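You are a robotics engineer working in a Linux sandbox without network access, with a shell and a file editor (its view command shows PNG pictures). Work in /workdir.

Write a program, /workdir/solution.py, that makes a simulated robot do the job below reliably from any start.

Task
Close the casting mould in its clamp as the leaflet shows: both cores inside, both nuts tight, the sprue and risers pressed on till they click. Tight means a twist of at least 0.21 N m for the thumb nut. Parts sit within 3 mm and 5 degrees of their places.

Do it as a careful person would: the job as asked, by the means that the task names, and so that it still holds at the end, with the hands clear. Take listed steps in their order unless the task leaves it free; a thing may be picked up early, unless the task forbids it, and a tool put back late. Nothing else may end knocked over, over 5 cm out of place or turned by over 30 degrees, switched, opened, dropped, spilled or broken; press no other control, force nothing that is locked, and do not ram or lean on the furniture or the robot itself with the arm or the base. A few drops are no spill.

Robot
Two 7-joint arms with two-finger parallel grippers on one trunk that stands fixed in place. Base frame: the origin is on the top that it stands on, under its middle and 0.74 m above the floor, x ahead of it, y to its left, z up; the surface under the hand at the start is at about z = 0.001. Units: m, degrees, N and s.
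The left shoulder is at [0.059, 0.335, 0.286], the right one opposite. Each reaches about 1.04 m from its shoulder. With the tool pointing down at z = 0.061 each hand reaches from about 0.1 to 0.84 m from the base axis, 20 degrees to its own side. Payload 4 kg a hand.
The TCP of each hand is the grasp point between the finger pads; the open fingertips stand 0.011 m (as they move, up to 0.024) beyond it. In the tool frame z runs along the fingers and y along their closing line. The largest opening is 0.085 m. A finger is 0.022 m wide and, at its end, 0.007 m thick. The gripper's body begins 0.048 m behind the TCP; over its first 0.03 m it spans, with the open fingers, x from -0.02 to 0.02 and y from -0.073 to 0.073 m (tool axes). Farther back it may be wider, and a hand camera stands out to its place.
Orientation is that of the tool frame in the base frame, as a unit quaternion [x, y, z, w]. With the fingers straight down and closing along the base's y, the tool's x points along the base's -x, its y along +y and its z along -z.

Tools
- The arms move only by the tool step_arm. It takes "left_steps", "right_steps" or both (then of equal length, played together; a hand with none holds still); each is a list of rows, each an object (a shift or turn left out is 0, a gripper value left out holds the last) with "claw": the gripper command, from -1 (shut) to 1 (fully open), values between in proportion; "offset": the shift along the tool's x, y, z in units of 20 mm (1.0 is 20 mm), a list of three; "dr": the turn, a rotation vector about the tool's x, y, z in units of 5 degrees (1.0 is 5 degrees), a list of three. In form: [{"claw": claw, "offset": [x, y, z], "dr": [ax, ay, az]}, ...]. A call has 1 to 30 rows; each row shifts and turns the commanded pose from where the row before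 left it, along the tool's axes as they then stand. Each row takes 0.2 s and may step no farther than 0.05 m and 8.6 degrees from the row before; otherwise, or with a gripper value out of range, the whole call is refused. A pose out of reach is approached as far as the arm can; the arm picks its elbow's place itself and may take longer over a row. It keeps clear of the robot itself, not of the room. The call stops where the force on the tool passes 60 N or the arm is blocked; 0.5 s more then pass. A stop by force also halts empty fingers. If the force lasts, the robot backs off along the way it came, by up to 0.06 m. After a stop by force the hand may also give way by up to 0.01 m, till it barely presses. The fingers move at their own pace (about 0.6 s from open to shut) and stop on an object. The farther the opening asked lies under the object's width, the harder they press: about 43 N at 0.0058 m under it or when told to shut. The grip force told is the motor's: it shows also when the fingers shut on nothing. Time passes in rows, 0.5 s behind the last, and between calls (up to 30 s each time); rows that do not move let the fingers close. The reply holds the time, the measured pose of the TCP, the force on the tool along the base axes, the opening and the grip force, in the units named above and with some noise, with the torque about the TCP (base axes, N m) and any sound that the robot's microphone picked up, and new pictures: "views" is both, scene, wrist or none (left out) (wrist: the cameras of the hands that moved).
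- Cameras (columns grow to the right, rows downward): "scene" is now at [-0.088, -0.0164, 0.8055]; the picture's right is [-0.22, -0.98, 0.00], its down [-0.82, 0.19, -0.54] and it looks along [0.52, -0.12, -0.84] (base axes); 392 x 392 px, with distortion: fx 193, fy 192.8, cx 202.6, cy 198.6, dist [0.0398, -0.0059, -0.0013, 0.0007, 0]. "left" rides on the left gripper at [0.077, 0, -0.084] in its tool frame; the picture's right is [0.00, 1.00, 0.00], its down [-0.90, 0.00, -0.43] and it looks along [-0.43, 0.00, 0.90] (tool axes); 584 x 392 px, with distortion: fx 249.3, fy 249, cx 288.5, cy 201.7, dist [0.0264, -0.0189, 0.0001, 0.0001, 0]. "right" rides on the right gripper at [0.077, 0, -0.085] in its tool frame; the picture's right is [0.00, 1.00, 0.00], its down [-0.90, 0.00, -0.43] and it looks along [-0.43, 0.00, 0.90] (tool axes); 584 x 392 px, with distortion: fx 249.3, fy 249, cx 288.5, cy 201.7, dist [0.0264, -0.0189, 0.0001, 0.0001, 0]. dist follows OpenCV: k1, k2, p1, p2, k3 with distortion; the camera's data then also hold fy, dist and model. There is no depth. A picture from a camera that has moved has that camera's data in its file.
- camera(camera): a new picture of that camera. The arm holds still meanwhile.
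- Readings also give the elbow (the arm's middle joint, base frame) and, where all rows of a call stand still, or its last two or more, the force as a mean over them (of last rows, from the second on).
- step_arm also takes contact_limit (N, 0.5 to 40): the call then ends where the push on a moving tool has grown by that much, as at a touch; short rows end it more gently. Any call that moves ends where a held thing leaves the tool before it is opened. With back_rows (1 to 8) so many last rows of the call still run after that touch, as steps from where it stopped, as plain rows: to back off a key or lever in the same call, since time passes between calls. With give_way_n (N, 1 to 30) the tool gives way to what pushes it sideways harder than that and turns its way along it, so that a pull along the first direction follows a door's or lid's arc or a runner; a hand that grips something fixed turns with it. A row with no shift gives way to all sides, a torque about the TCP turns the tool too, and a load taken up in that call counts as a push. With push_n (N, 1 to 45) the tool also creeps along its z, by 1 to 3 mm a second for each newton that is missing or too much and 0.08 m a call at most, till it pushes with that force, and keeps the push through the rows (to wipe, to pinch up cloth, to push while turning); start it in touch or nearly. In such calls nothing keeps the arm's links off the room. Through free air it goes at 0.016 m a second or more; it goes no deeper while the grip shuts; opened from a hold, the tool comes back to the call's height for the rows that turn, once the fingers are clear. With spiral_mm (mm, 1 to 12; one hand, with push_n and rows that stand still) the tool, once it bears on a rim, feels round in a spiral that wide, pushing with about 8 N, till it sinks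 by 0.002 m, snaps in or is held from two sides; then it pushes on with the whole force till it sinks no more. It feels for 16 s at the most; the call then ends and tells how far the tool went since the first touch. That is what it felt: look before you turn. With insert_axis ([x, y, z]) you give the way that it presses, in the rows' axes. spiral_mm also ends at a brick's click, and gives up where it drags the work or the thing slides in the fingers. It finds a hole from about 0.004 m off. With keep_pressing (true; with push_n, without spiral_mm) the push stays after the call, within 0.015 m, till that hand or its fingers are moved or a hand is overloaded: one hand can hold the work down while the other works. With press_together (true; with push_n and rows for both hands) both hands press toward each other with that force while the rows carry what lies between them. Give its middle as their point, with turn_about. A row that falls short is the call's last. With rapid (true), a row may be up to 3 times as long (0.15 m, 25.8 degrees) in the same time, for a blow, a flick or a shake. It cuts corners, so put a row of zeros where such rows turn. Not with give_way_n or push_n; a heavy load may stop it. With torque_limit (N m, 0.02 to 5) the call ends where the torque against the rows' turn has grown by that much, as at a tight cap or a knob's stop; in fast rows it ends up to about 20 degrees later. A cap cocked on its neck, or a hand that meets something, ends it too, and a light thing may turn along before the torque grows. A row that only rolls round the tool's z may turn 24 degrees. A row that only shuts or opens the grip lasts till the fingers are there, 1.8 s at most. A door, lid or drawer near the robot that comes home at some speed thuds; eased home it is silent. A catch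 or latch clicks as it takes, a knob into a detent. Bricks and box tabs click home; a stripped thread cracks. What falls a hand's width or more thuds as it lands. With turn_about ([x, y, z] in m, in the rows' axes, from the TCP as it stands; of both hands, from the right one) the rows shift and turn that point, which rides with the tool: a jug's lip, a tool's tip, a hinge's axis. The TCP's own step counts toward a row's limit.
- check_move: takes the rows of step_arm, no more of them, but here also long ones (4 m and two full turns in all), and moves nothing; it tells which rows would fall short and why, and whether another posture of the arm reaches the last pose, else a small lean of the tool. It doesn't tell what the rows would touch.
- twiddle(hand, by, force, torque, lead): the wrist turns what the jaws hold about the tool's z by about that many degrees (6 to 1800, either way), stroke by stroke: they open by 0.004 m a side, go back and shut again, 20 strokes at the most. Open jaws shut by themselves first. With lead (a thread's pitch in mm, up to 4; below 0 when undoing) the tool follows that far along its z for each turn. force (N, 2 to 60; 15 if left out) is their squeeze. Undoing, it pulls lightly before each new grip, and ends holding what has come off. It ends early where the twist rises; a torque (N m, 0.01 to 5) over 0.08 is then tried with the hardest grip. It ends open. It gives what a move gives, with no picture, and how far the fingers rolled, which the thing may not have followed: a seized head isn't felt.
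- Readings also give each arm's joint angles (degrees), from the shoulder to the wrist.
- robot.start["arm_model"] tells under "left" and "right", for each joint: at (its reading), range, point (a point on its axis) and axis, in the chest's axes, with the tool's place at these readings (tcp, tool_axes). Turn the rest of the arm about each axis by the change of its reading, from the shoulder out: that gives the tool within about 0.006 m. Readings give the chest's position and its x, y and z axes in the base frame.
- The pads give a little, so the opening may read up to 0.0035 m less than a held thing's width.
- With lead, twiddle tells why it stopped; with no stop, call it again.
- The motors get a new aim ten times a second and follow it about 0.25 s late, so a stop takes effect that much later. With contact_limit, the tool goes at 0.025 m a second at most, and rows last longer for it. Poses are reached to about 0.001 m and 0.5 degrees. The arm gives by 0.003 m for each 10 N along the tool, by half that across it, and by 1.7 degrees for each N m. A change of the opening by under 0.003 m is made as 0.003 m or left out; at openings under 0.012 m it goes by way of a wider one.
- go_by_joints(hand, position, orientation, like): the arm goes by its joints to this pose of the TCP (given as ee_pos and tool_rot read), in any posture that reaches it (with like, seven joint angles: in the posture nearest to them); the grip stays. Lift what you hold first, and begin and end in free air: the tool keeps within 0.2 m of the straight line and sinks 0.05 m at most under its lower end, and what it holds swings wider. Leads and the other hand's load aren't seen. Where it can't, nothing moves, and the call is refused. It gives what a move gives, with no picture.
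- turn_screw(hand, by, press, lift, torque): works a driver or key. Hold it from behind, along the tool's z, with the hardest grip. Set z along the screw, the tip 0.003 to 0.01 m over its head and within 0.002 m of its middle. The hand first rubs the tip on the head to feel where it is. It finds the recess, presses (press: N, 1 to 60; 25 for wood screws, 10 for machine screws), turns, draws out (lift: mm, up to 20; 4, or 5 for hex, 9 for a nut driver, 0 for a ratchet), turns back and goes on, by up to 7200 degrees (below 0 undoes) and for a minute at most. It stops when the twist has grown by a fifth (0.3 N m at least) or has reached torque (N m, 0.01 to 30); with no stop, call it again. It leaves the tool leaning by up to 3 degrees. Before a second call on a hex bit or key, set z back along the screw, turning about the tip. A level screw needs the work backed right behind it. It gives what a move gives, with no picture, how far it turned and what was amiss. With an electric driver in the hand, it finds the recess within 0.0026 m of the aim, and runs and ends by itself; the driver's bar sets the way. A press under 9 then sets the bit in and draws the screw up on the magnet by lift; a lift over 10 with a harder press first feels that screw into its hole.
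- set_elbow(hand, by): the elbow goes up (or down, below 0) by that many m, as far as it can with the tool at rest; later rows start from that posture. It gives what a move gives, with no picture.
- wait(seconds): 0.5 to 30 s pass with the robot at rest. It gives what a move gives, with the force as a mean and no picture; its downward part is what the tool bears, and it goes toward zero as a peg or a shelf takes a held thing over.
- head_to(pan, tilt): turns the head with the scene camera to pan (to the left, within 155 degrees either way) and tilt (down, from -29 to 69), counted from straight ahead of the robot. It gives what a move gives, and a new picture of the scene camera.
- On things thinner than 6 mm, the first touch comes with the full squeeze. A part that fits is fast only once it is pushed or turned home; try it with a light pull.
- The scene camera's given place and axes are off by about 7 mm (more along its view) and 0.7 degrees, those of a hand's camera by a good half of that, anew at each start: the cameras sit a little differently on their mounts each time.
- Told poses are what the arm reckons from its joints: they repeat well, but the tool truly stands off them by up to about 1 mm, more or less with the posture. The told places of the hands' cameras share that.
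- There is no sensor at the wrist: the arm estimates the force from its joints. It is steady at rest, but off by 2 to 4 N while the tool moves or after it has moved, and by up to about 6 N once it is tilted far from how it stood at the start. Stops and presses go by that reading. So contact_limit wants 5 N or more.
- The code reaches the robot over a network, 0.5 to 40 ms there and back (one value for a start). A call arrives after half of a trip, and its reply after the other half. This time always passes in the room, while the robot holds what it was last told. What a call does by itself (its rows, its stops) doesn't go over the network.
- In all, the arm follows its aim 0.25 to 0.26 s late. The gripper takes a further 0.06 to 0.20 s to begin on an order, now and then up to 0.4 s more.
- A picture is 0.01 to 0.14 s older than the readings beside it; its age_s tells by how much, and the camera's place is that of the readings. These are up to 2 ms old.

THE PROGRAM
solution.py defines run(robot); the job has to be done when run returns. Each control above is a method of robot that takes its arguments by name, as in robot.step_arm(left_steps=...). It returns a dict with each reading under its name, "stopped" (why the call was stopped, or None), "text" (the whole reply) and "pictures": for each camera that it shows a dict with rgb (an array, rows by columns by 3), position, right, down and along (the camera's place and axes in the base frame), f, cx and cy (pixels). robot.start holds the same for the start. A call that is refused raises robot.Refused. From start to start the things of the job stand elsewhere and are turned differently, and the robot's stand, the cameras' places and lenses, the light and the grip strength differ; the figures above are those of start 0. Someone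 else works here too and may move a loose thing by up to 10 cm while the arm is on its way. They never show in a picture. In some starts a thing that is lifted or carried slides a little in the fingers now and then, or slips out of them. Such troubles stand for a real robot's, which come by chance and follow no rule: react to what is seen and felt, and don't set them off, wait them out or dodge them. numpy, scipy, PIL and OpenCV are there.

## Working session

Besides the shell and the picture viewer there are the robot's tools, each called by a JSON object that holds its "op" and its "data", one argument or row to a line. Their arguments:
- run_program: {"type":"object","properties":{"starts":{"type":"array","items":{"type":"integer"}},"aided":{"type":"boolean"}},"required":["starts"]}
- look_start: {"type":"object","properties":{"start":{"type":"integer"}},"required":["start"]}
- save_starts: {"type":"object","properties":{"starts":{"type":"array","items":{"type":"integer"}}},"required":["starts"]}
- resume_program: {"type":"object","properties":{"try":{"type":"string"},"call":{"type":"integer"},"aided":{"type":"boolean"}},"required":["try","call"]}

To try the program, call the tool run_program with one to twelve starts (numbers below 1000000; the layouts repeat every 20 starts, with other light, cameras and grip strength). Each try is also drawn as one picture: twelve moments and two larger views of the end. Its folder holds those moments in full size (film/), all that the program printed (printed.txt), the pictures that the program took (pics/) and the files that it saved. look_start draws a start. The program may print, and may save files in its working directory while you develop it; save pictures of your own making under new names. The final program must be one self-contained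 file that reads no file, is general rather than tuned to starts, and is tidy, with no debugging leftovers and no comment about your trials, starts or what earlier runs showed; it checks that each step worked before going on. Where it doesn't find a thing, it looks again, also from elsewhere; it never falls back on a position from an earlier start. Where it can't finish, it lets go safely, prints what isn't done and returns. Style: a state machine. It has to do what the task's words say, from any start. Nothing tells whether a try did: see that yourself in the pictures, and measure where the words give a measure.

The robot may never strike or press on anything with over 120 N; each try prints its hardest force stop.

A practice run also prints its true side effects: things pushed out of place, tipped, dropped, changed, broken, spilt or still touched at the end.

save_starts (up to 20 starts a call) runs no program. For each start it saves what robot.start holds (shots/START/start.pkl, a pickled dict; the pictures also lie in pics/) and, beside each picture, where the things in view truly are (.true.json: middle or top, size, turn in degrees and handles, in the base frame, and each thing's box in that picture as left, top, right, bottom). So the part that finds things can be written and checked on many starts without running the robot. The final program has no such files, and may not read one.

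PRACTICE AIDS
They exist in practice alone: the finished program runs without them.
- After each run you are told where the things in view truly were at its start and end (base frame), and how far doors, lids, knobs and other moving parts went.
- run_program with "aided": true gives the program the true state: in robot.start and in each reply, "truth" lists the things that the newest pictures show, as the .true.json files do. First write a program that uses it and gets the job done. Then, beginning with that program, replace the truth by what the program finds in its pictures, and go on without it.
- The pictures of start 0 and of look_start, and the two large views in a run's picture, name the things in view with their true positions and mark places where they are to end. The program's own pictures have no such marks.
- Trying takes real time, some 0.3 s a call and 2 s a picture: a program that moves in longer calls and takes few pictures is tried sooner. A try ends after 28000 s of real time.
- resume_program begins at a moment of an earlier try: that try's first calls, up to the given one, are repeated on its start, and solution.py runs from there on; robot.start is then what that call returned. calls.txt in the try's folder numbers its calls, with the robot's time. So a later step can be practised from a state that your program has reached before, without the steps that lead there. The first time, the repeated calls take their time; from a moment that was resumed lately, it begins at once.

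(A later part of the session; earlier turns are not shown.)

```bash
cd /workdir; sed -n 420,600p dev/s70_job.py; cat dev/s20_parts.py
```

```text
        opening = 14 * MM if part is SPRUE else 0
        aside = 0.1 * (self.seat - self.bench.built[self.step.base].pose)[:3, 3] * [1, 1, 0]
        top = arm.pose
        top[:3, 3] = self.seat[:3, 3] + aside + UP * (part.height + fingertip(opening))
        arm.grip(opening)
        arm.settle(shifted(top, UP * 8 * MM), tolerance=0.6 * MM, tries=2)
        arm.lift(-10 * MM, 2 * MM, contact_limit=6)
        touch = arm.pose
        pushes = [(force, 0) for force in (10, 15, 20, 25, 30, 35, 40, 45, 45)]
        pushes += [(45, aim) for aim in circle(2.4 * MM, sides=6)]
        for force, aim in pushes if touch[2, 3] < top[2, 3] + 3 * MM else ():
            if not arm.clicked:
                back = aim - apply(inv(touch), arm.pose[:3, 3])[:2]
                arm.play([{"offset": [*(back / 0.02).tolist(), 0]}, {}, {}], push_n=force)
        arm.lift(0.02, 0.01)
        if not arm.clicked:
            raise Trouble(f"the {part.name} did not click")
        return self.accept

    def check(self):
        seen = seen_at([self.arm.look()], self.target, bodies(self.bench.built))
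        if seen.support < 0.75 or not sits(seen, self.target):
            raise Trouble(f"the {self.step.part.name} is not seen to be in its seat")
        return self.accept

    def accept(self):
        self.bench.built.append(Thing(self.step.part, shifted(self.seat, UP * self.step.rise)))
        return self.step_done()

    # ------------------------------------------------------------ states: the nuts

    @property
    def nuts(self):
        return [thing for thing in self.bench.built if thing.part is NUT]

    def over_nut(self, nut):
        """The tool at the nut, wound back for a stroke."""
        return self.arm.above(nut.pose[:3, 3] + UP * (NUT.tips + MM + fingertip(NUT.width)), 315)

    def reach_nut(self, nut):
        self.bench.update()
        self.travel(shifted(self.over_nut(nut), UP * 0.02))
        self.arm.grip(NUT.width + 9 * MM)
        self.arm.settle(shifted(self.over_nut(nut), UP * 0.015), tolerance=0.5 * MM, tries=2)
        self.arm.lift(-0.015, 5 * MM, contact_limit=9)

    def nut_height(self, nut):
        """The nut's height as a picture tells it: good for a difference, less so in itself."""
        view, covers = self.arm.look(), bodies(self.bench.built, nut)
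        tries = [refine([view], Thing(NUT, nut.pose @ frame(yaw=yaw)), (0.3, 3, 0.05, 10), covers, (5, 3, 2, 1.5))
                 for yaw in (0, 10, 20)]
        best = max(tries, key=lambda thing: thing.support)
        if best.support < SURE:
            raise Trouble("a nut is not where it should be")
        return best.pose[2, 3]

    def turn_nut(self, nut, angle, squeeze, speed):
        """One stroke from where the fingers are. Tells how far it went and whether the twist stopped it."""
        arm = self.arm
        arm.grip(NUT.width - squeeze)
        if not NUT.width - 3 * MM < arm.read("opening") < NUT.width + 2.5 * MM:
            raise Trouble("the fingers missed the nut")
        twist, count = arm.polar(arm.pose)[2], int(angle / speed) + 1
        row = {"dr": [0, 0, angle / count / 5], "offset": [0, 0, PITCH * angle / count / 360 / 0.02]}
        limit = float(np.clip(0.0105 * arm.read("finger_force"), *TIGHT))
        stopped = arm.play([row] * count, torque_limit=limit)["stopped"]
        turned = twist - arm.polar(arm.pose)[2]
        arm.grip(NUT.width + 9 * MM)
        nut.pose[2, 3] = max(nut.pose[2, 3] - PITCH * turned / 360, STEPS[6].seat_on(self.bench.built[0])[2, 3])
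        return turned, "torque" in str(stopped)

    def wind_back(self, nut):
        back = 315 - self.arm.polar(self.arm.pose)[2]
        count = int(abs(back) / 23) + 1
        self.arm.play([{"dr": [0, 0, -back / count / 5]}] * count)
        self.arm.settle(self.over_nut(nut), tolerance=0.6 * MM, tries=2)

    def run_down(self):
        """Spin both nuts down to just over the bar, so that neither levers it up."""
        level = STEPS[6].seat_on(self.bench.built[0])[2, 3] + 1.1 * MM
        self.use(min(self.arms, key=lambda arm: max(arm.strain(arm.above(nut.middle)) for nut in self.nuts)
                     + 10 * (arm is not self.arm)))
        for nut in self.nuts[::-1]:
            if nut.pose[2, 3] < level + 0.1 * MM:
                continue
            self.reach_nut(nut)
            reckoned, seen = nut.pose[2, 3], self.nut_height(nut)
            for _ in range(10):
                angle = min(270, 45 * round((nut.pose[2, 3] - level) / PITCH * 8))
                if angle > 0:
                    self.turn_nut(nut, angle, 3 * MM, 23)
                    self.wind_back(nut)
            sunk = seen - self.nut_height(nut)
            self.arm.lift(0.025)
            if sunk < reckoned - nut.pose[2, 3] - 2 * MM:
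                nut.pose[2, 3] = reckoned - sunk
                raise Trouble("a nut did not follow its thread all the way")
        return self.tighten

    def tighten(self):
        """Turn the nuts by turns until each stands the twist again and again without giving."""
        firm = 0
        for turn in range(30):
            nut = self.nuts[turn % 2]
            self.reach_nut(nut)
            turned, stopped = self.turn_nut(nut, 135, NUT.width, 10)
            again = 0
            if stopped:
                again, stopped = self.turn_nut(nut, 60, NUT.width, 5)
            self.arm.lift(0.025)
            firm = firm + 1 if stopped and again < 30 else 0
            if firm >= 3 and turned < 55:
                for nut in self.nuts:
                    nut.pose[2, 3] = STEPS[6].seat_on(self.bench.built[0])[2, 3]
                self.nuts_tight = True
                return self.step_done()
        raise Trouble("the nuts do not come tight")

    # ------------------------------------------------------------ states: trouble and the end

    def recover(self):
        """Try again with what is still held or put it back; else get clear for a fresh look."""
        arm = self.arm
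        if not self.calibrated:
            return self.prepare
        if self.held is None:
            self.unclear = (self.target or self.bench.built[0]).middle
        else:
            self.unclear = apply(arm.pose @ self.held, UP * self.target.part.height / 2)
            if self.gripping():
                if self.move.into_seat:
                    arm.lift(max(0, self.step.entry * MM - self.height_over_seat()))
                return self.carry if self.move.into_seat and self.troubles % 3 else self.put_back()
        self.held = None
        self.get_clear()
        if self.troubles % 3 == 0:
            arm.go_home()
        return self.next_step

    def get_clear(self):
        self.arm.grip(self.arm.read("opening") + 8 * MM)
        self.arm.lift(max(0.04, 0.15 - self.arm.pose[2, 3]))

    def finish(self):
        self.travel(self.arm.rest)
        return None

    def give_up(self):
        """Bring what is held back to where it was taken."""
        if self.held is not None:
            self.travel(shifted(self.target.pose @ inv(self.held), UP * 0.015))
        return self.retire

    def retire(self):
        """Put down what is held and take the hand away."""
        if self.held is not None:
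            self.arm.lift(-Thing(self.target.part, self.arm.pose @ self.held).altitude, 4 * MM, contact_limit=7)
        self.get_clear()
        self.arm.go_home()
        return None

    def report(self):
        done = len(self.bench.built) if self.bench else 1
        missing = [f"{step.part.name} not fitted" for step in STEPS[done:]] + ["nuts not tight"] * (not self.nuts_tight)
        print("Not done: " + "; ".join(missing) if missing else "The mould is closed.")


def run(robot):
    Job(robot).run()


# ---------------------------------------------------------------- the kit (sizes in mm)

TABLE = 0.002
WIDE = 0.085  # the largest opening of the jaws
SPIGOT = 0.0088  # the width of the one in the middle of the bar
UPRIGHT, DOWN = np.eye(4), frame(pitch=180)
TIPPED, EDGEWISE = frame(pitch=90), frame(roll=90)  # with its x down, with its y up


@dataclass(eq=False)
class Part:
    name: str
    shape: Shape
    colour: str
    height: float
    width: float = 0.0   # between the jaws
    tips: float = 0.0    # height of the fingertips over the part's foot in a grip from above
    period: float = 180  # it looks the same after this turn about its z; 0 if it is round
    rests: tuple = (UPRIGHT,)  # the ways it may lie on the table
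    soft: bool = False
    holes: tuple = ()    # where it shows dark spots, in mm

    @property
    def girth(self):
        return max(self.width, 0.6 * self.height)

    @property
    def boxy(self):
        return self.period >= 90

    @cached_property
    def symmetries(self):
        return [frame(yaw=yaw) for yaw in np.arange(0, 360, self.period or 15)]


def clamp_part():
    shape = Shape().solid(rectangle(164.3, 72.3), 0, 16, edges="top").rim(rectangle(81, 51), 16)
    for x in (1, -1):
        shape.solid(circle(7.7, 58 * x), 16, 81.3, edges="side top")
        for y in (1, -1):
            shape.rim(circle(8, 73 * x, 27 * y, sides=12), 16.5)
    return Part("clamp", shape, "white", 16 * MM, 72 * MM)


def lower_part():
    shape = Shape().solid(rectangle(80, 50), 0, 24).rim(rectangle(45.8, 33.8), 24)
    for x in (1, -1):
        for y in (1, -1):
            shape.rim(rectangle(10.2, 10.2, 31.5 * x, 15 * y), 24)
    return Part("lower mould half", shape, "pink", 24 * MM, 50 * MM, 9 * MM, 180,
                (UPRIGHT, TIPPED, EDGEWISE, DOWN), soft=True)


def core_part():
    shape = Shape(1.2).solid(rectangle(11, 11), 0, 1, top=rectangle(13, 13), edges="")
    shape.solid(rectangle(13, 13), 1, 22)
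    shape.solid(rectangle(13, 13), 22, 23, top=rectangle(11, 11), edges="")
    return Part("core", shape, "white", 23 * MM, 13 * MM, 13.5 * MM, 90, (UPRIGHT, TIPPED))


def upper_part():
    shape = Shape().solid(rectangle(80, 50), 4.5, 28.5).rim(circle(6.6), 28.5)
    for x in (1, -1):
        shape.rim(circle(3.1, 27 * x, sides=8), 28.5).rim(rectangle(14, 14, 12 * x), 4.5, facing=-1)
        for y in (1, -1):
            shape.solid(rectangle(9, 9, 31.5 * x, 15 * y), 0, 4.5, edges="")
    return Part("upper mould half", shape, "blue", 28.5 * MM, 50 * MM, 11 * MM, 180,
                (UPRIGHT, TIPPED, EDGEWISE, DOWN), soft=True, holes=((0, 0, 28.5), (12, 0, 4.5), (-12, 0, 4.5)))


def bar_part():
    shape = Shape().solid(rectangle(144, 40), 0, 10).solid(circle(SPIGOT / MM), 10, 18)
    for x in (1, -1):
        shape.rim(circle(9.5, 58 * x), 10).solid(circle(5.9, 27 * x, sides=12), 10, 16.8)
    return Part("clamp bar", shape, "tan", 10 * MM, 40 * MM, 2.5 * MM, 180, (UPRIGHT, TIPPED, frame(roll=153)),
                holes=((58, 0, 10), (-58, 0, 10), (0, 0, 18), (58, 0, 0), (-58, 0, 0)))


def nut_part():
    knob = circle(29, sides=12) @ frame(yaw=15)[:2, :2]
    shape = Shape(1.5).solid(circle(16), 0, 5, edges="foot side").solid(knob, 5, 16)
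    shape.rim(circle(8.1), 16).rim(circle(8.1), 0, facing=-1)
    return Part("thumb nut", shape, "brass", 16 * MM, 28 * MM, 7.5 * MM, 30, (UPRIGHT, TIPPED, DOWN),
                holes=((0, 0, 16), (0, 0, 0)))


def sprue_part():
    shape = Shape(1.5).solid(circle(20), 0, 10, edges="foot side").solid(circle(29), 10, 40)
    return Part("sprue", shape.rim(circle(23), 40), "yellow", 40 * MM, 29 * MM, 18 * MM, 0, (UPRIGHT, TIPPED, DOWN))


def riser_part():
    shape = Shape(1.2).solid(circle(15.8), 0, 9).solid(circle(12.5), 9, 34, edges="side top")
    shape.rim(circle(6.2, sides=12), 34).rim(circle(6.2, sides=12), 0, facing=-1)
    return Part("riser", shape, "red", 34 * MM, 12.5 * MM, 18.5 * MM, 0, (UPRIGHT, frame(pitch=93.8), DOWN))


CLAMP, LOWER, CORE, UPPER = clamp_part(), lower_part(), core_part(), upper_part()
BAR, NUT, SPRUE, RISER = bar_part(), nut_part(), sprue_part(), riser_part()
PLATE = Shape().solid(rectangle(164.3, 72.3), 0, 16, edges="top")


def fingertip(opening):
    """How far the fingertips stand beyond the TCP."""
    return float(np.sqrt(0.05715 ** 2 - (opening / 2 - 0.0049) ** 2) - 0.0327)


@lru_cache(maxsize=None)
def finger_shape(opening_mm):
    """Both fingers with their links, in the tool frame."""
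    shape = Shape(1.5)
    half, tip = opening_mm / 2, fingertip(opening_mm * MM) / MM
    for side in (1, -1):
        shape.solid(rectangle(22, 16, 0, side * (half + 8)), tip - 38, tip,
                    top=rectangle(22, 7.5, 0, side * (half + 3.75)), edges="")
        shape.solid(rectangle(40, 62, 0, side * 41), -70, tip - 36,
                    top=rectangle(38, 29, 0, side * (half + 15.5)), edges="")
    return shape


def fingers(opening):
    return finger_shape(round(opening / MM))


def hand_shape():
    """The wrist, the gripper's body and the cameras, in the tool frame."""
    shape = Shape(4.0).solid(circle(98, sides=8), -350, -78, edges="")
    shape.solid(rectangle(68, 28, 68), -115, -79, edges="").solid(rectangle(30, 40, -44), -115, -78, edges="")
    return shape.solid(rectangle(52, 96, 60), -170, -133, edges="")


HAND = hand_shape()
```

```bash
cd /workdir; cat dev/s35_find.py | sed -n 1,420p
```

```text
# ---------------------------------------------------------------- finding things

# Ranges of log(red / green) and log(blue / green), and the least log(brightness) of a lit face.
COLOURS = {
    "green": [((-0.45, -0.14), (-0.33, -0.05), 3.0)],
    "white": [((-0.08, 0.18), (-0.25, 0.10), 5.05)],
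    "blue": [((-0.60, -0.06), (0.06, 0.55), 4.8)],
    "pink": [((0.25, 1.30), (-0.08, 0.35), 4.0)],
    "red": [((0.50, 2.50), (-0.60, 0.00), 3.5)],
    "tan": [((0.12, 0.50), (-0.90, -0.25), 4.3)],
    "yellow": [((0.05, 0.70), (-3.00, -0.55), 2.8)],
    "brass": [((0.05, 0.70), (-3.00, -0.50), 3.5), ((-0.05, 0.15), (-1.00, -0.12), 5.25)],
}
MAT_COLOUR = np.array([78.0, 99.0, 79.0])
CELL = 3 * MM
GAP = 0.02    # between the mat and those of the other kits
REACH = 0.12  # how far round an unclear place a part is looked for
SURE = 0.45  # the support from which a part counts as being there


def white_balance(view, place):
    """Gains for red, green and blue that give the mat round the place its proper colour."""
    points = grid(-0.1, 0.1, -0.15, 0.15, 8 * MM) + [*place[:2], 0]
    logs = np.log(MAT_COLOUR / view.colours(view.project(points[view.shows(points)])).clip(1))
    casts = logs - logs.mean(1, keepdims=True)
    alike = (np.linalg.norm(casts[:, None] - casts, axis=2) < 0.05) & (np.linalg.norm(casts, axis=1) < 0.3)
    return np.exp(np.median(logs[alike[alike.sum(1).argmax()]], axis=0)) if alike.any() else np.ones(3)


def tint(colours, name, lit=False):
    """How well each colour goes by the name, from 0 to 1; unless lit, it may lie in shade."""
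    red, green, blue = np.moveaxis(np.log(colours + 8), -1, 0)
    best = 0
    for reds, blues, brightness in COLOURS[name]:
        dark = (brightness - (0 if lit else 1.1) - (red + green + blue) / 3) / 0.3
        off = [np.maximum(low - ratio, ratio - high) / 0.08
               for ratio, (low, high) in ((red - green, reds), (blue - green, blues))]
        best = np.maximum(best, (1 - np.maximum(dark, np.maximum(*off))).clip(0, 1))
    return best


@dataclass(eq=False)
class Thing:
    """A part at a pose, and how well the pictures bear that out, from 0 to 1."""
    part: Part
    pose: np.ndarray
    score: float = 0.0     # strict: tells the part from other things
    support: float = 0.0   # lenient about shade: tells whether a known part is still there
    placed: bool = False   # the robot has set it down like this

    @property
    def middle(self):
        return apply(self.pose, [0, 0, self.part.height / 2])

    @property
    def upright(self):
        return lean(self.pose) < 45

    @property
    def lying(self):
        return 45 <= lean(self.pose) < 135

    @property
    def rests(self):
        """Its part's ways to rest, the nearest first, each with the angle by which the thing is off it."""
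        ways = [max((rest @ turn for turn in self.part.symmetries), key=lambda way: way[2, :3] @ self.pose[2, :3])
                for rest in self.part.rests]
        return sorted(((way, lean(self.pose @ inv(way))) for way in ways), key=lambda pair: pair[1])

    @property
    def askew(self):
        return self.rests[0][1] > 15

    @property
    def aloft(self):
        return self.altitude > 5 * MM

    @property
    def altitude(self):
        """How far its lowest point is over the table."""
        return float(self.corners[:, 2].min() - TABLE)

    @property
    def corners(self):
        return apply(self.pose, np.vstack(self.part.shape.hulls))

    def share_within(self, others):
        """How much of it lies within the other things."""
        skin = apply(self.pose, self.part.shape.skin)
        return np.any([shape.holds(apply(inv(pose), skin)) for shape, pose in bodies(others)], axis=0).mean()

    @property
    def ways_up(self):
        """Itself and, unless both its ends look alike, itself turned over."""
        over = Thing(self.part, self.pose @ frame(UP * self.part.height, pitch=180))
        return [self] if self.part is CORE else [self, over]


def bodies(things, but=None):
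    return [(thing.part.shape, thing.pose) for thing in things if thing is not but]


def resting(part, pose):
    """The pose moved so that the part rests on z = 0 with its middle over the origin."""
    thing = Thing(part, pose)
    return shifted(pose, -np.r_[thing.middle[:2], thing.corners[:, 2].min()])


def all_round(part, rest):
    """The part's poses when it rests that way, at every yaw that looks different."""
    step = np.degrees(5 * MM / np.linalg.norm(np.ptp(part.shape.skin, axis=0)))
    yaws = np.arange(0, 360 if 0 < round(lean(rest)) < 180 else part.period or 1, step)
    return np.array([frame(yaw=yaw) for yaw in yaws]) @ resting(part, rest)


def outline_match(view, part, poses, reach, count=None, covers=None):
    """For each pose, how much of the outline has the part's colour within and another without."""
    samples = part.shape.samples[(part.shape.samples[:, 6:9] != part.shape.samples[:, 9:12]).any(1)]
    if count:
        samples = samples[::len(samples) // count + 1]
    local = inv(view.camera) @ poses
    turn, shift = local[:, :3, :3], local[:, :3, 3]
    eyes = -np.einsum("nji,nj->ni", turn, shift)
    front_a, front_b = (eyes @ samples[:, k:k + 3].T > (samples[:, k:k + 3] * samples[:, :3]).sum(1) for k in (6, 9))
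    which, index = np.nonzero(front_a != front_b)
    points, tangents, outward = samples[index, :3], samples[index, 3:6], samples[index, 6:9] + samples[index, 9:12]
    across = unit(np.cross(tangents, points - eyes[which]))
    across *= reach * np.sign((across * outward).sum(1, keepdims=True))
    inner, outer = (view.pixels(np.einsum("nij,nj->ni", turn[which], points + side * across) + shift[which])
                    for side in (-1, 1))
    within, without = view.colours(inner), view.colours(outer)
    contrast = np.linalg.norm(np.log((within + 8) / (without + 8)), axis=1) / 0.3
    good = tint(within, part.colour) * contrast.clip(0, 1) * (1 - 0.4 * tint(without, part.colour, lit=True))
    shown = view.inside(outer, 0)
    if covers is not None:
        shown &= view.shows(apply(poses[0], points + across), [*covers, (part.shape, poses[0])])
    counted = np.maximum(np.bincount(which, shown, len(poses)), 0.5 * np.bincount(which, minlength=len(poses)))
    return np.bincount(which, good * shown, len(poses)) / counted.clip(1)


def hole_match(view, part, poses):
    """For each pose, how much darker than their surroundings the uppermost holes are; nan without any."""
    holes = np.array(part.holes) * MM
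    spots = holes[:, None] + np.c_[np.vstack([[0, 0], circle(22 * MM, sides=4)]), np.zeros(5)]
    points = np.einsum("nij,hkj->nhki", poses[:, :3, :3], spots) + poses[:, None, None, :3, 3]
    light = np.log(view.colours(view.project(points)).sum(-1) + 24)
    dark = ((light[..., 1:].min(-1) - light[..., 0]) / 0.3).clip(0, 1)
    uppermost = poses[:, 2, 2, None] * np.sign(holes[:, 2] - part.height / 2) > 0.5
    return (dark * uppermost).sum(1) / np.where(uppermost.any(1), uppermost.sum(1), np.nan)


def likeness(views, part, poses, reach, count=None, covers=None):
    """The outline match together with the part's holes, which show even on a ground of its own colour."""
    outline = np.mean([outline_match(view, part, poses, reach, count, covers) for view in views], axis=0)
    if not part.holes:
        return outline
    holes = np.mean([hole_match(view, part, poses) for view in views], axis=0)
    return np.where(np.isnan(holes), 0.9 * outline, outline + np.where(holes > outline, 0.5, 0.25) * (holes - outline))


def collar_shows(view, nut):
    """How plainly a close view shows a step in the nut's top face, as it does when that is upside down."""
    top = nut.middle + UP * NUT.height / 2
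    ways = np.c_[circle(2, sides=24), np.zeros(24)]
    ways = ways[ways @ unit((view.eye - top) * [1, 1, 0]) > 0.2]
    rays = top + ways[:, None] * np.arange(6, 11.6, 0.5)[:, None] * MM
    if np.linalg.norm(view.eye - top) > 0.26 or not view.shows(rays[:, -1]).all():
        return 0.0
    light = np.log(view.colours(view.project(rays)).sum(-1) + 24)
    bend = np.median(np.abs(light[:, 4:] + light[:, :-4] - 2 * light[:, 2:-2]).max(1))
    return float(np.clip((bend - 0.06) / 0.08, 0, 1))


def wrong_way_up(views, thing):
    """How much less a sighting counts because the part turned over would fit as well, or better."""
    if thing.part is NUT and lean(thing.pose) < 15:
        return 0.5 * max(collar_shows(view, thing) for view in views)
    return 0.2 * (thing.part is LOWER and not thing.upright)


def judge(views, thing, support, covers):
    """Score a fitted thing by its edges and colour, in the views that show enough of it."""
    part, strict, lenient = thing.part, [], []
    points = apply(thing.pose, part.shape.skin[::len(part.shape.skin) // 300 + 1])
    points = thing.middle + 0.85 * (points - thing.middle)
    for view in views:
        shown = view.shows(points, covers)
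        if shown.mean() > 0.3:
            share = tint(view.colours(view.project(points[shown])), part.colour).mean()
            strict.append(min(1, share / 0.9) * likeness([view], part, thing.pose[None], 2 * MM, covers=covers)[0])
            lenient.append(min(1, share / 0.3))
    if 2 * len(strict) < len(views):
        return replace(thing, score=0.0, support=0.0)
    sunk = max(0, -thing.altitude / MM - 1.5)
    return replace(thing, score=float(support * np.mean(strict) * (1 - wrong_way_up(views, thing)) - 0.1 * sunk),
                   support=float(support * min(lenient)))


def refine(views, thing, spread, covers=(), reaches=(3, 2, 1.5)):
    """Fit the thing; spread is how far it may be off: sideways, in height (mm), in tilt, in yaw."""
    pivot = frame(thing.middle)
    rest = inv(pivot) @ thing.pose
    side, height, tilt, yaw = spread
    x, support = fit(lambda x: [(view, thing.part.shape, pivot @ nudge(x) @ rest, view.camera) for view in views],
                     [side * MM, side * MM, height * MM, tilt, tilt, yaw], reaches, covers)
    return judge(views, Thing(thing.part, pivot @ nudge(x) @ rest), support, covers)


def grid(x0, x1, y0, y1, step):
    """Points on the table."""
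    x, y = np.meshgrid(np.arange(x0, x1, step), np.arange(y0, y1, step), indexing="ij")
    return np.c_[x.ravel(), y.ravel(), np.full(x.size, TABLE)]


def sharpest(views, thing, turns):
    """The thing turned, and then shifted a little, to where its outline fits most sharply."""
    def best(poses):
        return Thing(thing.part, poses[likeness(views, thing.part, np.array(poses), MM).argmax()])

    turned = best([shifted(pose, thing.middle - Thing(thing.part, pose).middle) for pose in turns])
    return best([shifted(turned.pose, [x * MM, y * MM, 0]) for x, y in product(range(-3, 4), repeat=2)])


def search(views, part, places, covers=(), upset=True):
    """The likeliest sightings of the part resting at any of the places; unless upset, upright only."""
    found = []
    for poses in (all_round(part, rest) for rest in part.rests[:None if upset else 1]):
        rest = Thing(part, poses[0])
        ring = np.c_[circle(0.7 * min(part.width, np.ptp(rest.corners[:, 0])), sides=6), np.full(6, 2 * rest.middle[2])]
        ring[:, 2] -= part.width / 4 * rest.lying
        tints = [tint(view.colours(view.project(places[:, None] + ring)), part.colour, lit=True) for view in views]
        near = places[np.mean(tints, axis=2).max(0) > 0.4]
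        tried = np.repeat(poses[None], len(near), 0)
        tried[:, :, :3, 3] += near[:, None]
        tried = tried.reshape(-1, 4, 4)
        for count, keep in ((20, 15000), (100, 2000)):
            if len(tried) > keep:
                batches = np.array_split(tried, len(tried) // 5000 + 1)
                scores = np.concatenate([likeness(views, part, some, 3 * MM, count) for some in batches])
                tried = tried[np.argsort(-scores)[:keep]]
        scores = likeness(views, part, tried, 2.2 * MM) if len(tried) else np.zeros(1)
        for _ in range(5):
            if scores.max() < 0.3:
                break
            best = Thing(part, tried[scores.argmax()])
            thing = refine(views, best, (2, 0.7, 0.3, 5), covers, (4, 2, 1.5))
            if 0.1 < thing.support < 0.85:
                other = refine(views, sharpest(views, thing, poses), (2, 0.7, 0.3, 5), covers)
                thing = max(thing, other, key=lambda each: each.score)
            found.append(thing)
            middles = tried[:, :3, 3] + tried[:, :3, 2] * part.height / 2
            scores[np.linalg.norm(middles - best.middle, axis=1) < 0.8 * part.width] = 0
    return found


def carve(views, part, corner, size, covers):
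    """Which cells of a block have the part's colour in all views that show them, two at least."""
    points = corner + np.moveaxis(np.indices(size), 0, -1) * CELL
    coloured = np.array([tint(view.colours(view.project(points)), part.colour) > 0.5 for view in views])
    filled = coloured.sum(0) >= 2
    shown = np.array([view.shows(points[filled], covers) for view in views])
    filled[filled] = (coloured[:, filled] | ~shown).all(0) & (shown.sum(0) >= 2)
    return filled


def search_anyhow(views, part, place, covers):
    """Sightings of the part near the place, however it is tilted or propped up.

    Random poses within the cells of its colour are bred for how well they fit.
    """
    corner, size = np.r_[place[:2] - REACH, TABLE - CELL], np.array([2 * REACH / CELL, 2 * REACH / CELL, 42], int)
    filled = carve(views, part, corner, size, covers)
    if not filled.any():
        return []
    body = 0.8 * (part.shape.skin[::len(part.shape.skin) // 30 + 1] - UP * part.height / 2)
    chance, count, most_lean = np.random.default_rng(0), 120000, 135 if part is CORE else 180
    middles = corner + chance.choice(np.argwhere(filled), count) * CELL
    turns = Rotation.from_euler("ZYZ", chance.uniform(0, [360, most_lean, 360], (count, 3)), degrees=True)
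    for spread in (1, 1, 0.7, 0.7, 0.5, 0.5, 0.35, 0.25, 0.15):
        poses = np.tile(np.eye(4), (len(middles), 1, 1))
        poses[:, :3, :3] = turns.as_matrix()
        poses[:, :3, 3] = middles - poses[:, :3, 2] * part.height / 2
        cells = np.round((body @ poses[:, :3, :3].transpose(0, 2, 1) + middles[:, None] - corner) / CELL)
        fill = filled[tuple(np.moveaxis(cells.astype(int).clip(0, size - 1), -1, 0))].mean(1)
        fill *= poses[:, 2, 2] >= np.cos(np.radians(most_lean))
        hopeful = np.argsort(-fill)[:30000]
        looks = np.concatenate([likeness(views, part, poses[some], (1 + 2 * spread) * MM, 60)
                                for some in np.array_split(hopeful, 10)])
        ranked, broods = hopeful[np.argsort(-0.2 * fill[hopeful] - looks * np.minimum(3 * fill[hopeful], 1))], []
        while len(ranked) and len(broods) < 4:
            akin = np.linalg.norm(middles[ranked] - middles[ranked[0]], axis=1) < 0.7 * part.girth
            broods.append(ranked[akin][:40])
            ranked = ranked[~akin]
        parents = np.repeat(np.concatenate(broods), 40)
        noise = chance.normal(0, spread, (len(parents), 6)) * (np.arange(len(parents)) % 40 > 0)[:, None]
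        middles = middles[parents] + noise[:, :3] * 3 * MM
        turns = Rotation.from_rotvec(noise[:, 3:] * 4 * MM / np.abs(body).max()) * turns[parents]
    found = [refine(views, thing, (2, 3, 8, 6), covers, (5, 4, 3, 2, 1.5))
             for brood in broods for thing in Thing(part, poses[brood[0]]).ways_up]
    return [replace(thing, pose=squared_up(part, thing.pose)) for thing in found]


def squared_up(part, pose):
    """Of the poses that look alike, the one whose x points down the most."""
    if not part.boxy:
        return frame(pose[:3, 3], heading(pose, 2), lean(pose))
    return min((pose @ turn for turn in part.symmetries), key=lambda each: each[2, 0])


def distinct(things):
    """The things, best first, without those that take up a better one's room."""
    kept = []
    for thing in sorted(things, key=lambda thing: -thing.score):
        if all(np.linalg.norm((thing.middle - other.middle)[:2]) > (thing.part.girth + other.part.girth) / 2
               for other in kept):
            kept.append(thing)
    return kept


def fit_held(view, part, held, spread, covers, reaches=(3, 2, 1.5)):
    """Fit a held part's pose in the tool frame; spread is in mm and degrees along the tool's axes."""
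    def pose(x):
        return slid(held, part, x)

    spread = np.array(spread) * [MM, MM, MM, 1, 1, 1]
    return pose(fit(lambda x: [(view, part.shape, view.tool @ pose(x), view.camera)], spread, reaches, covers)[0])


def slid(held, part, x):
    """A held pose after a shift and a turn between the pads."""
    pads = frame([0, 0, fingertip(part.width) - 6 * MM])
    return pads @ nudge(x) @ inv(pads) @ held


def follow_slide(view, part, held, down, covers):
    """The pose of a held part that may have slid the way down (in the tool frame) or swung."""
    def merit(pose):
        """Mainly the edges that run across the picture tell of a slide."""
        seen = Sighting(view, part.shape, view.tool @ pose, view.camera, covers, 2)
        met = np.minimum(2 * seen.weights, 1) * (np.abs(seen.misses(part.shape, view.tool @ pose, view.camera)) < 1.2)
        across = seen.normals[:, 1] ** 2 + 0.1
        return met @ across / max(across.sum(), 25)

    depth = fingertip(part.width) - Thing(part, held).corners[:, 2].min()
    step = np.degrees(4 * MM / np.ptp(part.shape.skin, axis=0).max())
    turns = step * np.arange(-int(24 / step), int(24 / step) + 1)
    slides = np.array([np.r_[down * far, 0, turn, 0] for far in np.arange(-3, 19) * MM for turn in turns
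                       if far <= 0 or far * down[2] < depth - 1.5 * MM])
    starts = np.array([slid(held, part, x) for x in slides])
    tolls = 4 * np.linalg.norm(slides[:, :3], axis=1) + 0.02 * np.abs(slides[:, 4]) + 0.04 * slides.any(1)
    outlines = 0.4 * outline_match(view, part, view.tool @ starts, 1.5 * MM) - tolls
    tried = np.flatnonzero((slides[:, 4] == 0) | (outlines >= np.sort(outlines)[-24:][0]))
    best = max(tried, key=lambda index: outlines[index] + merit(starts[index]))
    if not slides[best].any():
        return fit_held(view, part, held, [0.05, 0.05, 0.5, 0.05, 0.1, 0.05], covers)
    swing = step / 3 if slides[best, 4] else 0.3
    return fit_held(view, part, starts[best], [0.15, 0.1, 0.8, 0.1, swing, 0.1], covers)


def find_mat(view, centre):
    """The edges (near, far, right, left) of the green mat round the centre, in the centre's frame."""
    step = 4 * MM
    points = grid(-0.3, 0.3, -0.4, 0.4, step)
    green = tint(view.colours(view.project(apply(centre, points * [1, 1, 0]))), "green") > 0.6
    patch = cv2.morphologyEx(green.reshape(len(np.unique(points[:, 0])), -1).astype(np.uint8),
                             cv2.MORPH_OPEN, np.ones((3, 3), np.uint8))
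    labels = cv2.connectedComponents(patch)[1].ravel()
    around = labels[(np.linalg.norm(points[:, :2], axis=1) < 0.11) & (labels > 0)]
    if not len(around):
        return None
    inside = points[labels == np.bincount(around).argmax()]
    return np.percentile(inside[:, :2], [0.5, 99.5], axis=0).T.ravel() + np.array([-1, 1, -1, 1]) * step / 2


def fit_mount(views, clamp):
    """From views all round the clamp: the camera's pose on the tool, and the clamp's pose."""
    mount = np.eye(4)

    def moved(x):
        return clamp @ nudge([x[6], x[7], 0, 0, 0, x[8]])

    for shape, reaches in ((PLATE, (32, 24, 18, 12, 8, 5, 3)), (CLAMP.shape, (3, 2, 1.5))):
        x, support = fit(lambda x: [(view, shape, moved(x), view.camera @ mount @ nudge(x)) for view in views],
                         [4 * MM] * 3 + [0.4] * 3 + [5 * MM, 5 * MM, 3], reaches)
        mount, clamp = mount @ nudge(x), moved(x)
    return views[0].mount @ mount, clamp, support


def seen_again(views, thing, covers):
    """The thing as the last view shows it, together with the earlier ones if they agree."""
    there = refine(views[-1:], thing, (2, 0.5, 0.05, 3), covers, (5, 3, 1.5))
    level, free = (refine(views, there, spread, covers) for spread in ((1, 1, 0.05, 2), (2, 2, 6, 2)))
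    best = free if free.support > level.support + 0.1 else level
    return best if best.support > 0.75 * there.support else replace(there, score=0.75 * there.score)


def seen_at(views, thing, covers):
    """The thing as the views show it at or very near its pose."""
    return refine(views, thing, (1.5, 1.5, 1.0, 2), covers, (4, 2, 1.5))


def seen_cocked(views, seated, covers):
    """Sightings of a part that has caught in its seat, leaning one way or another."""
    starts = [seated.pose @ nudge([0, 0, 2 * MM, x, y, 0]) for x, y in circle(24, sides=4)]
    found = [refine(views, Thing(seated.part, pose), (2, 3, 8, 6), covers, (5, 4, 3, 2, 1.5)) for pose in starts]
    return [replace(thing, score=thing.score - 0.08) for thing in found]


def sits(seen, seated):
    """Whether a sighting agrees with a seated part, well within what the job allows."""
    period = seated.part.period if seated.part.boxy else 1
    return (np.linalg.norm(seen.middle - seated.middle) < 2.3 * MM and lean(seen.pose) < 3.5
            and abs(wrap(heading(seen.pose) - heading(seated.pose), period)) < 4)
```

```bash
cd /workdir; cat dev/s10_geom.py; cat /tmp/t7.py; cat dev/x_debug.py
```

```text
from copy import copy
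from dataclasses import dataclass, replace
from functools import cached_property, lru_cache
from itertools import product

import cv2
import numpy as np
from scipy.spatial.transform import Rotation

MM = 0.001
UP = np.array([0.0, 0.0, 1.0])


# ---------------------------------------------------------------- geometry

def frame(position=(0, 0, 0), yaw=0.0, pitch=0.0, roll=0.0):
    """A rigid transform: a shift, then turns in degrees about z, y and x."""
    out = np.eye(4)
    out[:3, :3] = Rotation.from_euler("ZYX", [yaw, pitch, roll], degrees=True).as_matrix()
    out[:3, 3] = position
    return out


def nudge(x):
    """The transform for a shift (m) and a rotation vector (degrees)."""
    out = np.eye(4)
    out[:3, :3] = cv2.Rodrigues(np.radians(np.asarray(x[3:6], float)))[0]
    out[:3, 3] = x[:3]
    return out


def inv(pose):
    out = np.eye(4)
    out[:3, :3] = pose[:3, :3].T
    out[:3, 3] = -pose[:3, :3].T @ pose[:3, 3]
    return out


def apply(pose, points):
    return np.asarray(points, float) @ pose[:3, :3].T + pose[:3, 3]


def shifted(pose, shift):
    """The pose moved along the base axes."""
    out = pose.copy()
    out[:3, 3] += shift
    return out


def unit(v):
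    return v / np.maximum(np.linalg.norm(v, axis=-1, keepdims=True), 1e-12)


def turn_between(a, b):
    """Rotation vector in degrees, in a's axes, that turns pose a into pose b."""
    return Rotation.from_matrix(a[:3, :3].T @ b[:3, :3]).as_rotvec(degrees=True)


def heading(pose, axis=0):
    return float(np.degrees(np.arctan2(pose[1, axis], pose[0, axis])))


def lean(pose):
    """Angle in degrees between the pose's z and the vertical."""
    return float(np.degrees(np.arccos(np.clip(pose[2, 2], -1, 1))))


def wrap(angle, period=360.0):
    return (angle + period / 2) % period - period / 2


def rectangle(length, width, x=0.0, y=0.0):
    return np.array([[1, 1], [-1, 1], [-1, -1], [1, -1]]) * [length / 2, width / 2] + [x, y]


def circle(diameter, x=0.0, y=0.0, sides=24):
    a = np.arange(sides) * 2 * np.pi / sides
    return np.c_[np.cos(a), np.sin(a)] * diameter / 2 + [x, y]


class Shape:
    """A part as convex solids and sampled edges. It is built in mm and kept in m."""

    def __init__(self, spacing=2.0):
        self.spacing = spacing
        self.samples = np.zeros((0, 13))  # point, tangent, both face normals, outline only
        self.solids = []
        self.hulls = []                   # the corners of each solid
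        self.skin = np.zeros((0, 3))      # points all over the solids

    def _edge(self, a, b, normal_a, normal_b, outline_only=False):
        length = np.linalg.norm(b - a)
        margin = min(0.8 / length, 0.25) if length > 2 * self.spacing else 0.0
        count = max(1, int(length / self.spacing + 0.37))
        along = margin + (1 - 2 * margin) * (np.arange(count) + 0.5) / count
        rest = np.r_[unit(b - a), normal_a, normal_b, outline_only]
        rows = np.c_[(a + along[:, None] * (b - a)) * MM, np.tile(rest, (count, 1))]
        self.samples = np.vstack([self.samples, rows])

    def solid(self, outline, z0, z1, top=None, edges="foot side top"):
        """A prism over the outline, or a frustum if the top outline differs."""
        low = np.c_[outline, np.full(len(outline), z0)]
        high = np.c_[outline if top is None else top, np.full(len(outline), z1)]
        normals = unit(np.cross(np.roll(low, -1, 0) - low, high - low))
        for i, normal in enumerate(normals):
            j = (i + 1) % len(low)
            if "foot" in edges:
                self._edge(low[i], low[j], normal, -UP)
            if "top" in edges:
                self._edge(high[i], high[j], normal, UP)
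            if "side" in edges:
                self._edge(low[i], high[i], normal, normals[i - 1], len(low) > 4)
        offsets = np.r_[(normals * low).sum(1), z1, -z0] * MM
        self.solids.append((np.vstack([normals, UP, -UP]), offsets))
        self.hulls.append(np.vstack([low, high]) * MM)
        step = 2.5 * self.spacing
        for a, b in ((low, high), (low, low * 0 + low.mean(0)), (high, high * 0 + high.mean(0))):
            for ring in np.linspace(a, b, int(np.linalg.norm(b - a, axis=1).max() / step) + 2):
                count = int(np.linalg.norm(ring - np.roll(ring, 1, 0), axis=1).max() / step) + 1
                points = np.linspace(ring, np.roll(ring, 1, 0), count, endpoint=False)
                self.skin = np.vstack([self.skin, points.reshape(-1, 3) * MM])
        return self

    def rim(self, outline, z, facing=1):
        """The edge of an opening or a mark in a level face."""
        points = np.c_[outline, np.full(len(outline), z)]
        for a, b in zip(points, np.roll(points, -1, 0)):
            self._edge(a, b, facing * UP, facing * UP)
        return self

    def narrowed(self, factor):
        """The shape as it looks when squeezed along its y."""
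        shape = copy(self)
        shape.samples = self.samples * np.r_[1, factor, np.ones(11)]
        shape.solids = [(normals / [1, factor, 1], offsets) for normals, offsets in self.solids]
        return shape

    def holds(self, points):
        """Which points lie well within the shape."""
        return np.any([(points @ normals.T < offsets - MM).all(1) for normals, offsets in self.solids], axis=0)

    def hides(self, points, eye, margin=-0.2 * MM):
        """Which points the shape covers when seen from the eye (all in its own frame)."""
        hidden = np.zeros(len(points), bool)
        for normals, offsets in self.solids:
            start = points @ normals.T - offsets - margin
            end = eye @ normals.T - offsets - margin
            cross = start / np.where(np.abs(start - end) < 1e-12, 1e-12, start - end)
            enter = np.where(start > end, cross, 0).max(1).clip(0)
            leave = np.where(start > end, 1, cross).min(1).clip(None, 1)
            hidden |= enter < leave
        return hidden

    def seen_from(self, eye):
        """Indices of the edge samples that show from the eye."""
        points = self.samples[:, :3]
        sight = unit(eye - points)
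        front_a = (self.samples[:, 6:9] * sight).sum(1) > 0
        front_b = (self.samples[:, 9:12] * sight).sum(1) > 0
        shown = np.where(self.samples[:, 12] > 0, front_a != front_b, front_a | front_b)
        index = np.flatnonzero(shown)
        return index[~self.hides(points[index], eye)]
exec(open('/workdir/dev/tcase.py').read())
cases=pickle.load(open('/tmp/corecases.pkl','rb'))
c2=core_part(); c2.shape.rim(rectangle(11,11),23)
for name,part in (('old',CORE),('rim',c2)):
    E=[];bad=[]
    for g,prev,down,t in cases:
        v=show.loadv(g); D=pickle.load(open(g,'rb')); built=[(P[n].shape,p) for n,p in D['built']]
        h=follow_slide(v,part,prev,-unit(v.tool[2,:3]-down),built); r=turn_between(np.eye(4),h@inv(prev))[1]; c=(h-prev)[:3,3]*1e3
        e=v.tool[:3,:3].T@(t['centre']-Thing(CORE,v.tool@h).middle)*1e3 if t else np.full(3,np.nan)
        if np.linalg.norm(e)<6: E.append(e)
        if abs(r)>2 or abs(c[2])>1.5: bad.append('%s %s r%.1f c%s e%s t%s'%(g.split('/')[-2],g.split('/')[-1][:9],r,c.round(1),e.round(1),t and t.get('tilt')))
    E=np.array(E); print(name,len(E),E.mean(0),E.std(0)); print('\n'.join(bad))


# ================================================================ DEV ONLY
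import pickle, time, os, traceback
np.set_printoptions(precision=2, suppress=True, linewidth=200)
DBG = dict(n=0, job=None, state='', last=None)
import builtins
_LOG = None
_TN = {'lower mould half': 'lower mould half', 'core': 'window core', 'upper mould half': 'upper mould half', 'clamp bar': 'clamp bar', 'thumb nut': 'thumb nut', 'riser': 'vent riser', 'sprue': 'pouring sprue'}
def _log(*a):
    global _LOG
    _LOG = _LOG or open('log.txt', 'w')
    builtins.print('%6.1f' % DBG['job'].arms[0].readings['t'], *a, file=_LOG, flush=True)
def print(*a):
    _log('!!', *a); a[0] in ('slide', 'heard') or builtins.print('%.0f' % DBG['job'].arms[0].readings['t'], *[str(x)[:75] for x in a])
def _pose(p):
    return '[%.1f %.1f %.1f] y%.1f l%.1f' % (*(p[:3, 3] * 1e3), wrap(tool_yaw(p)), lean(p))
def _true(view, part, pose):
    ts = [t for t in (getattr(view, 'truth', None) or []) if t['name'] == _TN.get(part.name)]
    if not ts: return ''
    m = Thing(part, pose).middle
    t = min(ts, key=lambda t: np.linalg.norm(np.array(t['centre']) - m))
    return 'TRUE-est %s tilt %s' % ((np.array(t['centre']) - m) * 1e3, t.get('tilt'))
def _mark(view, part, pose):
    if hasattr(view, 'file'):
        view.items.append((part.name, pose)); _save(view)
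def _save(v):
    pickle.dump(dict(gains=v.gains, rgb=v.rgb, focal=v.focal, centre=v.centre, dist=v.dist, camera=v.camera, tool=v.tool, opening=v.opening, items=v.items, truth=v.truth, built=v.built), open(v.file, 'wb'))
_look = Arm.look
def look(self, *a, **k):
    v = _look(self, *a, **k); v.gains = self.gains; v.file = 'v%03d_%s_%s.pkl' % (DBG['n'], DBG['state'], self.name[0]); DBG['n'] += 1
    v.items = []; v.built = [(t.part.name, t.pose) for t in DBG['job'].bench.built] if DBG['job'].bench else []; v.opening = self.read('opening'); v.truth = self.readings.get('truth'); _save(v); DBG['last'] = v; return v
Arm.look = look
_call = Arm.call
def call(self, method, **kw):
    r = _call(self, method, **kw)
    opts = {k: v for k, v in kw.items() if k in ('contact_limit', 'push_n', 'spiral_mm', 'torque_limit', 'give_way_n')}
    extra = [l[:200] for l in r['text'].split('\n') if not l.startswith(('left_', 'right_', 'chest', 'head', 't:', 'truth')) and 'joints allow' not in l] if method != 'camera' else []
    if opts or r['stopped'] or r.get('heard'):
        _log('     ', opts, _pose(self.pose), 'F', self.read('force'), 'T', self.read('ft_torque'), 'op', self.read('opening'), self.read('finger_force'), r.get('heard') or '', ' | '.join(e.split('; the commanded')[0] for e in extra))
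        if r.get('heard') and 'snap' not in str(r['heard']): print('heard', r['heard'], DBG['state'])
    return r
Arm.call = call
_move = Arm.move
def move(self, goals, **k):
    start = self.pose
    try:
        _move(self, goals, **k)
        if np.linalg.norm(self.pose[:3, 3] - goals[-1][:3, 3]) > 0.006: _log('    short (tolerated)', _pose(goals[-1]), 'at', _pose(self.pose), self.read('joint angles'), [l for l in self.readings['text'].split('\n') if not l.startswith(('left_', 'right_', 'chest', 'head', 't:', 'truth'))])
    except Trouble:
        _log('    SHORT', _pose(start), self.polar(start), '->', [_pose(g) for g in goals], self.polar(goals[-1]), 'at', _pose(self.pose), self.read('joint angles'), self.read('elbow'), [l for l in self.readings['text'].split('\n') if not l.startswith(('left_', 'right_', 'chest', 'head', 't:', 'truth'))]); raise
Arm.move = move
_can = Arm.can_move
def can(self, goals):
    ok = _can(self, goals)
    if not ok: _log('    cannot', self.name[0], _pose(goals[-1]))
    return ok
Arm.can_move = can
def _held(name, f):
    def g(view, part, held, *a, **k):
        outer = not DBG.get('inheld'); DBG['inheld'] = True
        h = f(view, part, held, *a, **k)
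        if outer:
            DBG['inheld'] = False; _mark(view, part, view.tool @ h)
            _log('    ' + name, h[:3, 3] * 1e3, 'change', (h[:3, 3] - held[:3, 3]) * 1e3, turn_between(np.eye(4), h @ inv(held)), view.file[:4], _true(view, part, view.tool @ h))
            if name == 'slide' and np.linalg.norm(h[:3, 3] - held[:3, 3]) > 1.5 * MM: print('slide', part.name, np.round((h[:3, 3] - held[:3, 3]) * 1e3, 1), view.file[:4])
        return h
    return g
fit_held = _held('held', fit_held); follow_slide = _held('slide', follow_slide)
_refine = refine
def refine(views, thing, spread, *a, **k):
    r = _refine(views, thing, spread, *a, **k)
    if not DBG.get('quiet'):
        _log('    fit%d %s %.2f/%.2f' % (len(views), thing.part.name[:5], r.score, r.support), _pose(r.pose), 'moved', (r.middle - thing.middle) * 1e3, views[-1].file[:4], _true(views[-1], thing.part, r.pose)); _mark(views[-1], thing.part, r.pose)
    return r
_search = search
def search(*a, **k):
    DBG['quiet'] = True; r = _search(*a, **k); DBG['quiet'] = False; return r
_fit_mount = fit_mount
def fit_mount(views, clamp):
    r = _fit_mount(views, clamp); _log('    mount', r[0][:3, 3] * 1e3, turn_between(views[0].mount, r[0]), _pose(r[1]), '%.2f' % r[2]); return r
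def _dump(j):
    b = j.bench
    pickle.dump(dict(gains=[a.gains for a in j.arms], mounts=[a.mount for a in j.arms], offsets=[a.offset for a in j.arms], arm=j.arms.index(j.arm), edges=(b.near, b.far, b.right, b.left), built=[(t.part.name, t.pose) for t in b.built], tight=j.nuts_tight, loose=[(t.part.name, t.pose, t.score) for t in b.loose if t is not j.target]), open('state_%07.1f.pkl' % j.arms[0].readings['t'], 'wb'))
def _restore(j, f):
    d = pickle.load(open(f, 'rb')); P = {p.name: p for p in (CLAMP, LOWER, CORE, UPPER, BAR, NUT, SPRUE, RISER)}
    for a, m, o in zip(j.arms, d['mounts'], d['offsets']): a.mount, a.offset = m, o
    for a, g in zip(j.arms, d.get('gains', ())): a.gains = g
    j.arm = j.arms[d['arm']]; j.bench = Bench(j.arms, d['built'][0][1], d['edges']); j.bench.built = [Thing(P[n], p) for n, p in d['built']]; j.bench.loose = [Thing(P[n], p, s, s) for n, p, s in d.get('loose', ())]; j.bench.update(); j.nuts_tight = d['tight']; j.calibrated = True
def _wrap(name):
    f = getattr(Job, name)
    def g(self):
        DBG['state'] = name; t0 = time.process_time()
        if name == 'next_step':
            _dump(self)
            if STOP_AT and len(self.bench.built) > STOP_AT: return self.finish
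        else: _log(name, self.arm.name[0], self.step.part.name if self.bench and len(self.bench.built) < len(STEPS) else '')
        if name == 'choose':
            b = self.bench; pickle.dump(dict(clamp=b.built[0].pose, edges=b.edges, built=[(t.part.name, t.pose) for t in b.built], loose=[(t.part.name, t.pose) for t in b.loose if t is not self.target], thing=(self.target.part.name, self.target.pose)), open('choose_%07.1f.pkl' % self.arm.readings['t'], 'wb'))
        r = f(self)
        if name == 'find_clamp': _log('    mat', np.array([self.bench.near, self.bench.far, self.bench.right, self.bench.left]) * 1e3)
        if name == 'survey':
            _log('    loose', ', '.join('%s %.2f (%.0f %.0f) l%.0f' % (t.part.name[:5], t.score, *t.middle[:2] * 1e3, lean(t.pose)) for t in self.bench.loose), 'cpu %.1f' % (time.process_time() - t0), DBG['last'].file[:4])
            for t in self.bench.loose: _mark(DBG['last'], t.part, t.pose)
        if name == 'inspect': _log('    ->', r.__name__, 'cpu %.1f' % (time.process_time() - t0))
        if name == 'examine':
            _mark(DBG['last'], self.target.part, self.target.pose)
            _log('    target %s %.2f' % (self.target.part.name[:5], self.target.score), _pose(self.target.pose), 'cpu %.1f' % (time.process_time() - t0), DBG['last'].file[:4], _true(DBG['last'], self.target.part, self.target.pose))
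        if name == 'choose':
            m = self.move
            _log('    plan', m.arm.name[0], 'cost %.0f op %.0f' % (m.cost, m.opening * 1e3), 'tw %.0f>%.0f' % (m.arm.polar(self.target.pose @ m.grasp)[2], m.arm.polar(m.goal @ m.grasp)[2]), 'tilt %.0f' % (180 - lean(self.target.pose @ m.grasp)), 'seat' if m.into_seat else _pose(m.goal), 'cpu %.1f' % (time.process_time() - t0))
        if name in ('insert',): _log('    over seat %.2f' % (self.height_over_seat() * 1e3))
        return r
    g.__name__ = name; setattr(Job, name, g)
for _n in 'prepare find_clamp calibrate inspect retire next_step survey examine choose approach grasp carry set_down align insert press release check run_down tighten recover finish give_up'.split():
    _wrap(_n)
INJECT = None
_carry = Job.carry
def carry(self):
    key = len(self.bench.built); arm = self.arm; rng = np.random.default_rng(int(arm.readings['t'] * 1000) + key)
    if INJECT and key in INJECT and key not in DBG.setdefault('dropped', set()) and (self.move.into_seat or rng.random() < .5):
        DBG['dropped'].add(key); arm.lift(0.015)
        goal = shifted(self.move.goal @ inv(self.held), UP * (0.016 + self.step.entry * MM * self.move.into_seat))
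        rows = arm.rows(arm.path(self.bench.route(arm, arm.pose, goal, arm.read('opening'), apply(self.held, self.target.part.shape.skin))))
        k = int(rng.integers(min(2, len(rows) - 1), min(len(rows), 26))); rows = rows[:k + 3]
        rows[k]['claw'] = (self.move.width + 7 * MM) / 0.0425 - 1; arm.play(rows)
        print('INJECT', self.target.part.name, np.round((arm.pose @ self.held)[:3, 3] * 1e3))
    return _carry(self) if self.gripping() else self.check_grip()
carry.__name__ = 'carry'; Job.carry = carry
RESUME = UNCLEAR = STOP_AT = None; RESUMES = {}
def run(robot):
    global RESUME, UNCLEAR, STOP_AT
    j = DBG['job'] = Job(robot)
    for t, v in RESUMES.items():
        if abs(t - robot.start['t']) < 3.5: RESUME, UNCLEAR, STOP_AT = '/workdir/runs/%s/state_%07.1f.pkl' % (v[0], t), v[1], v[2]
    if RESUME:
        _restore(j, RESUME); j.prepare = j.next_step
        if UNCLEAR: j.unclear, j.troubles = np.array(UNCLEAR) * MM, 1
    j.run()
```

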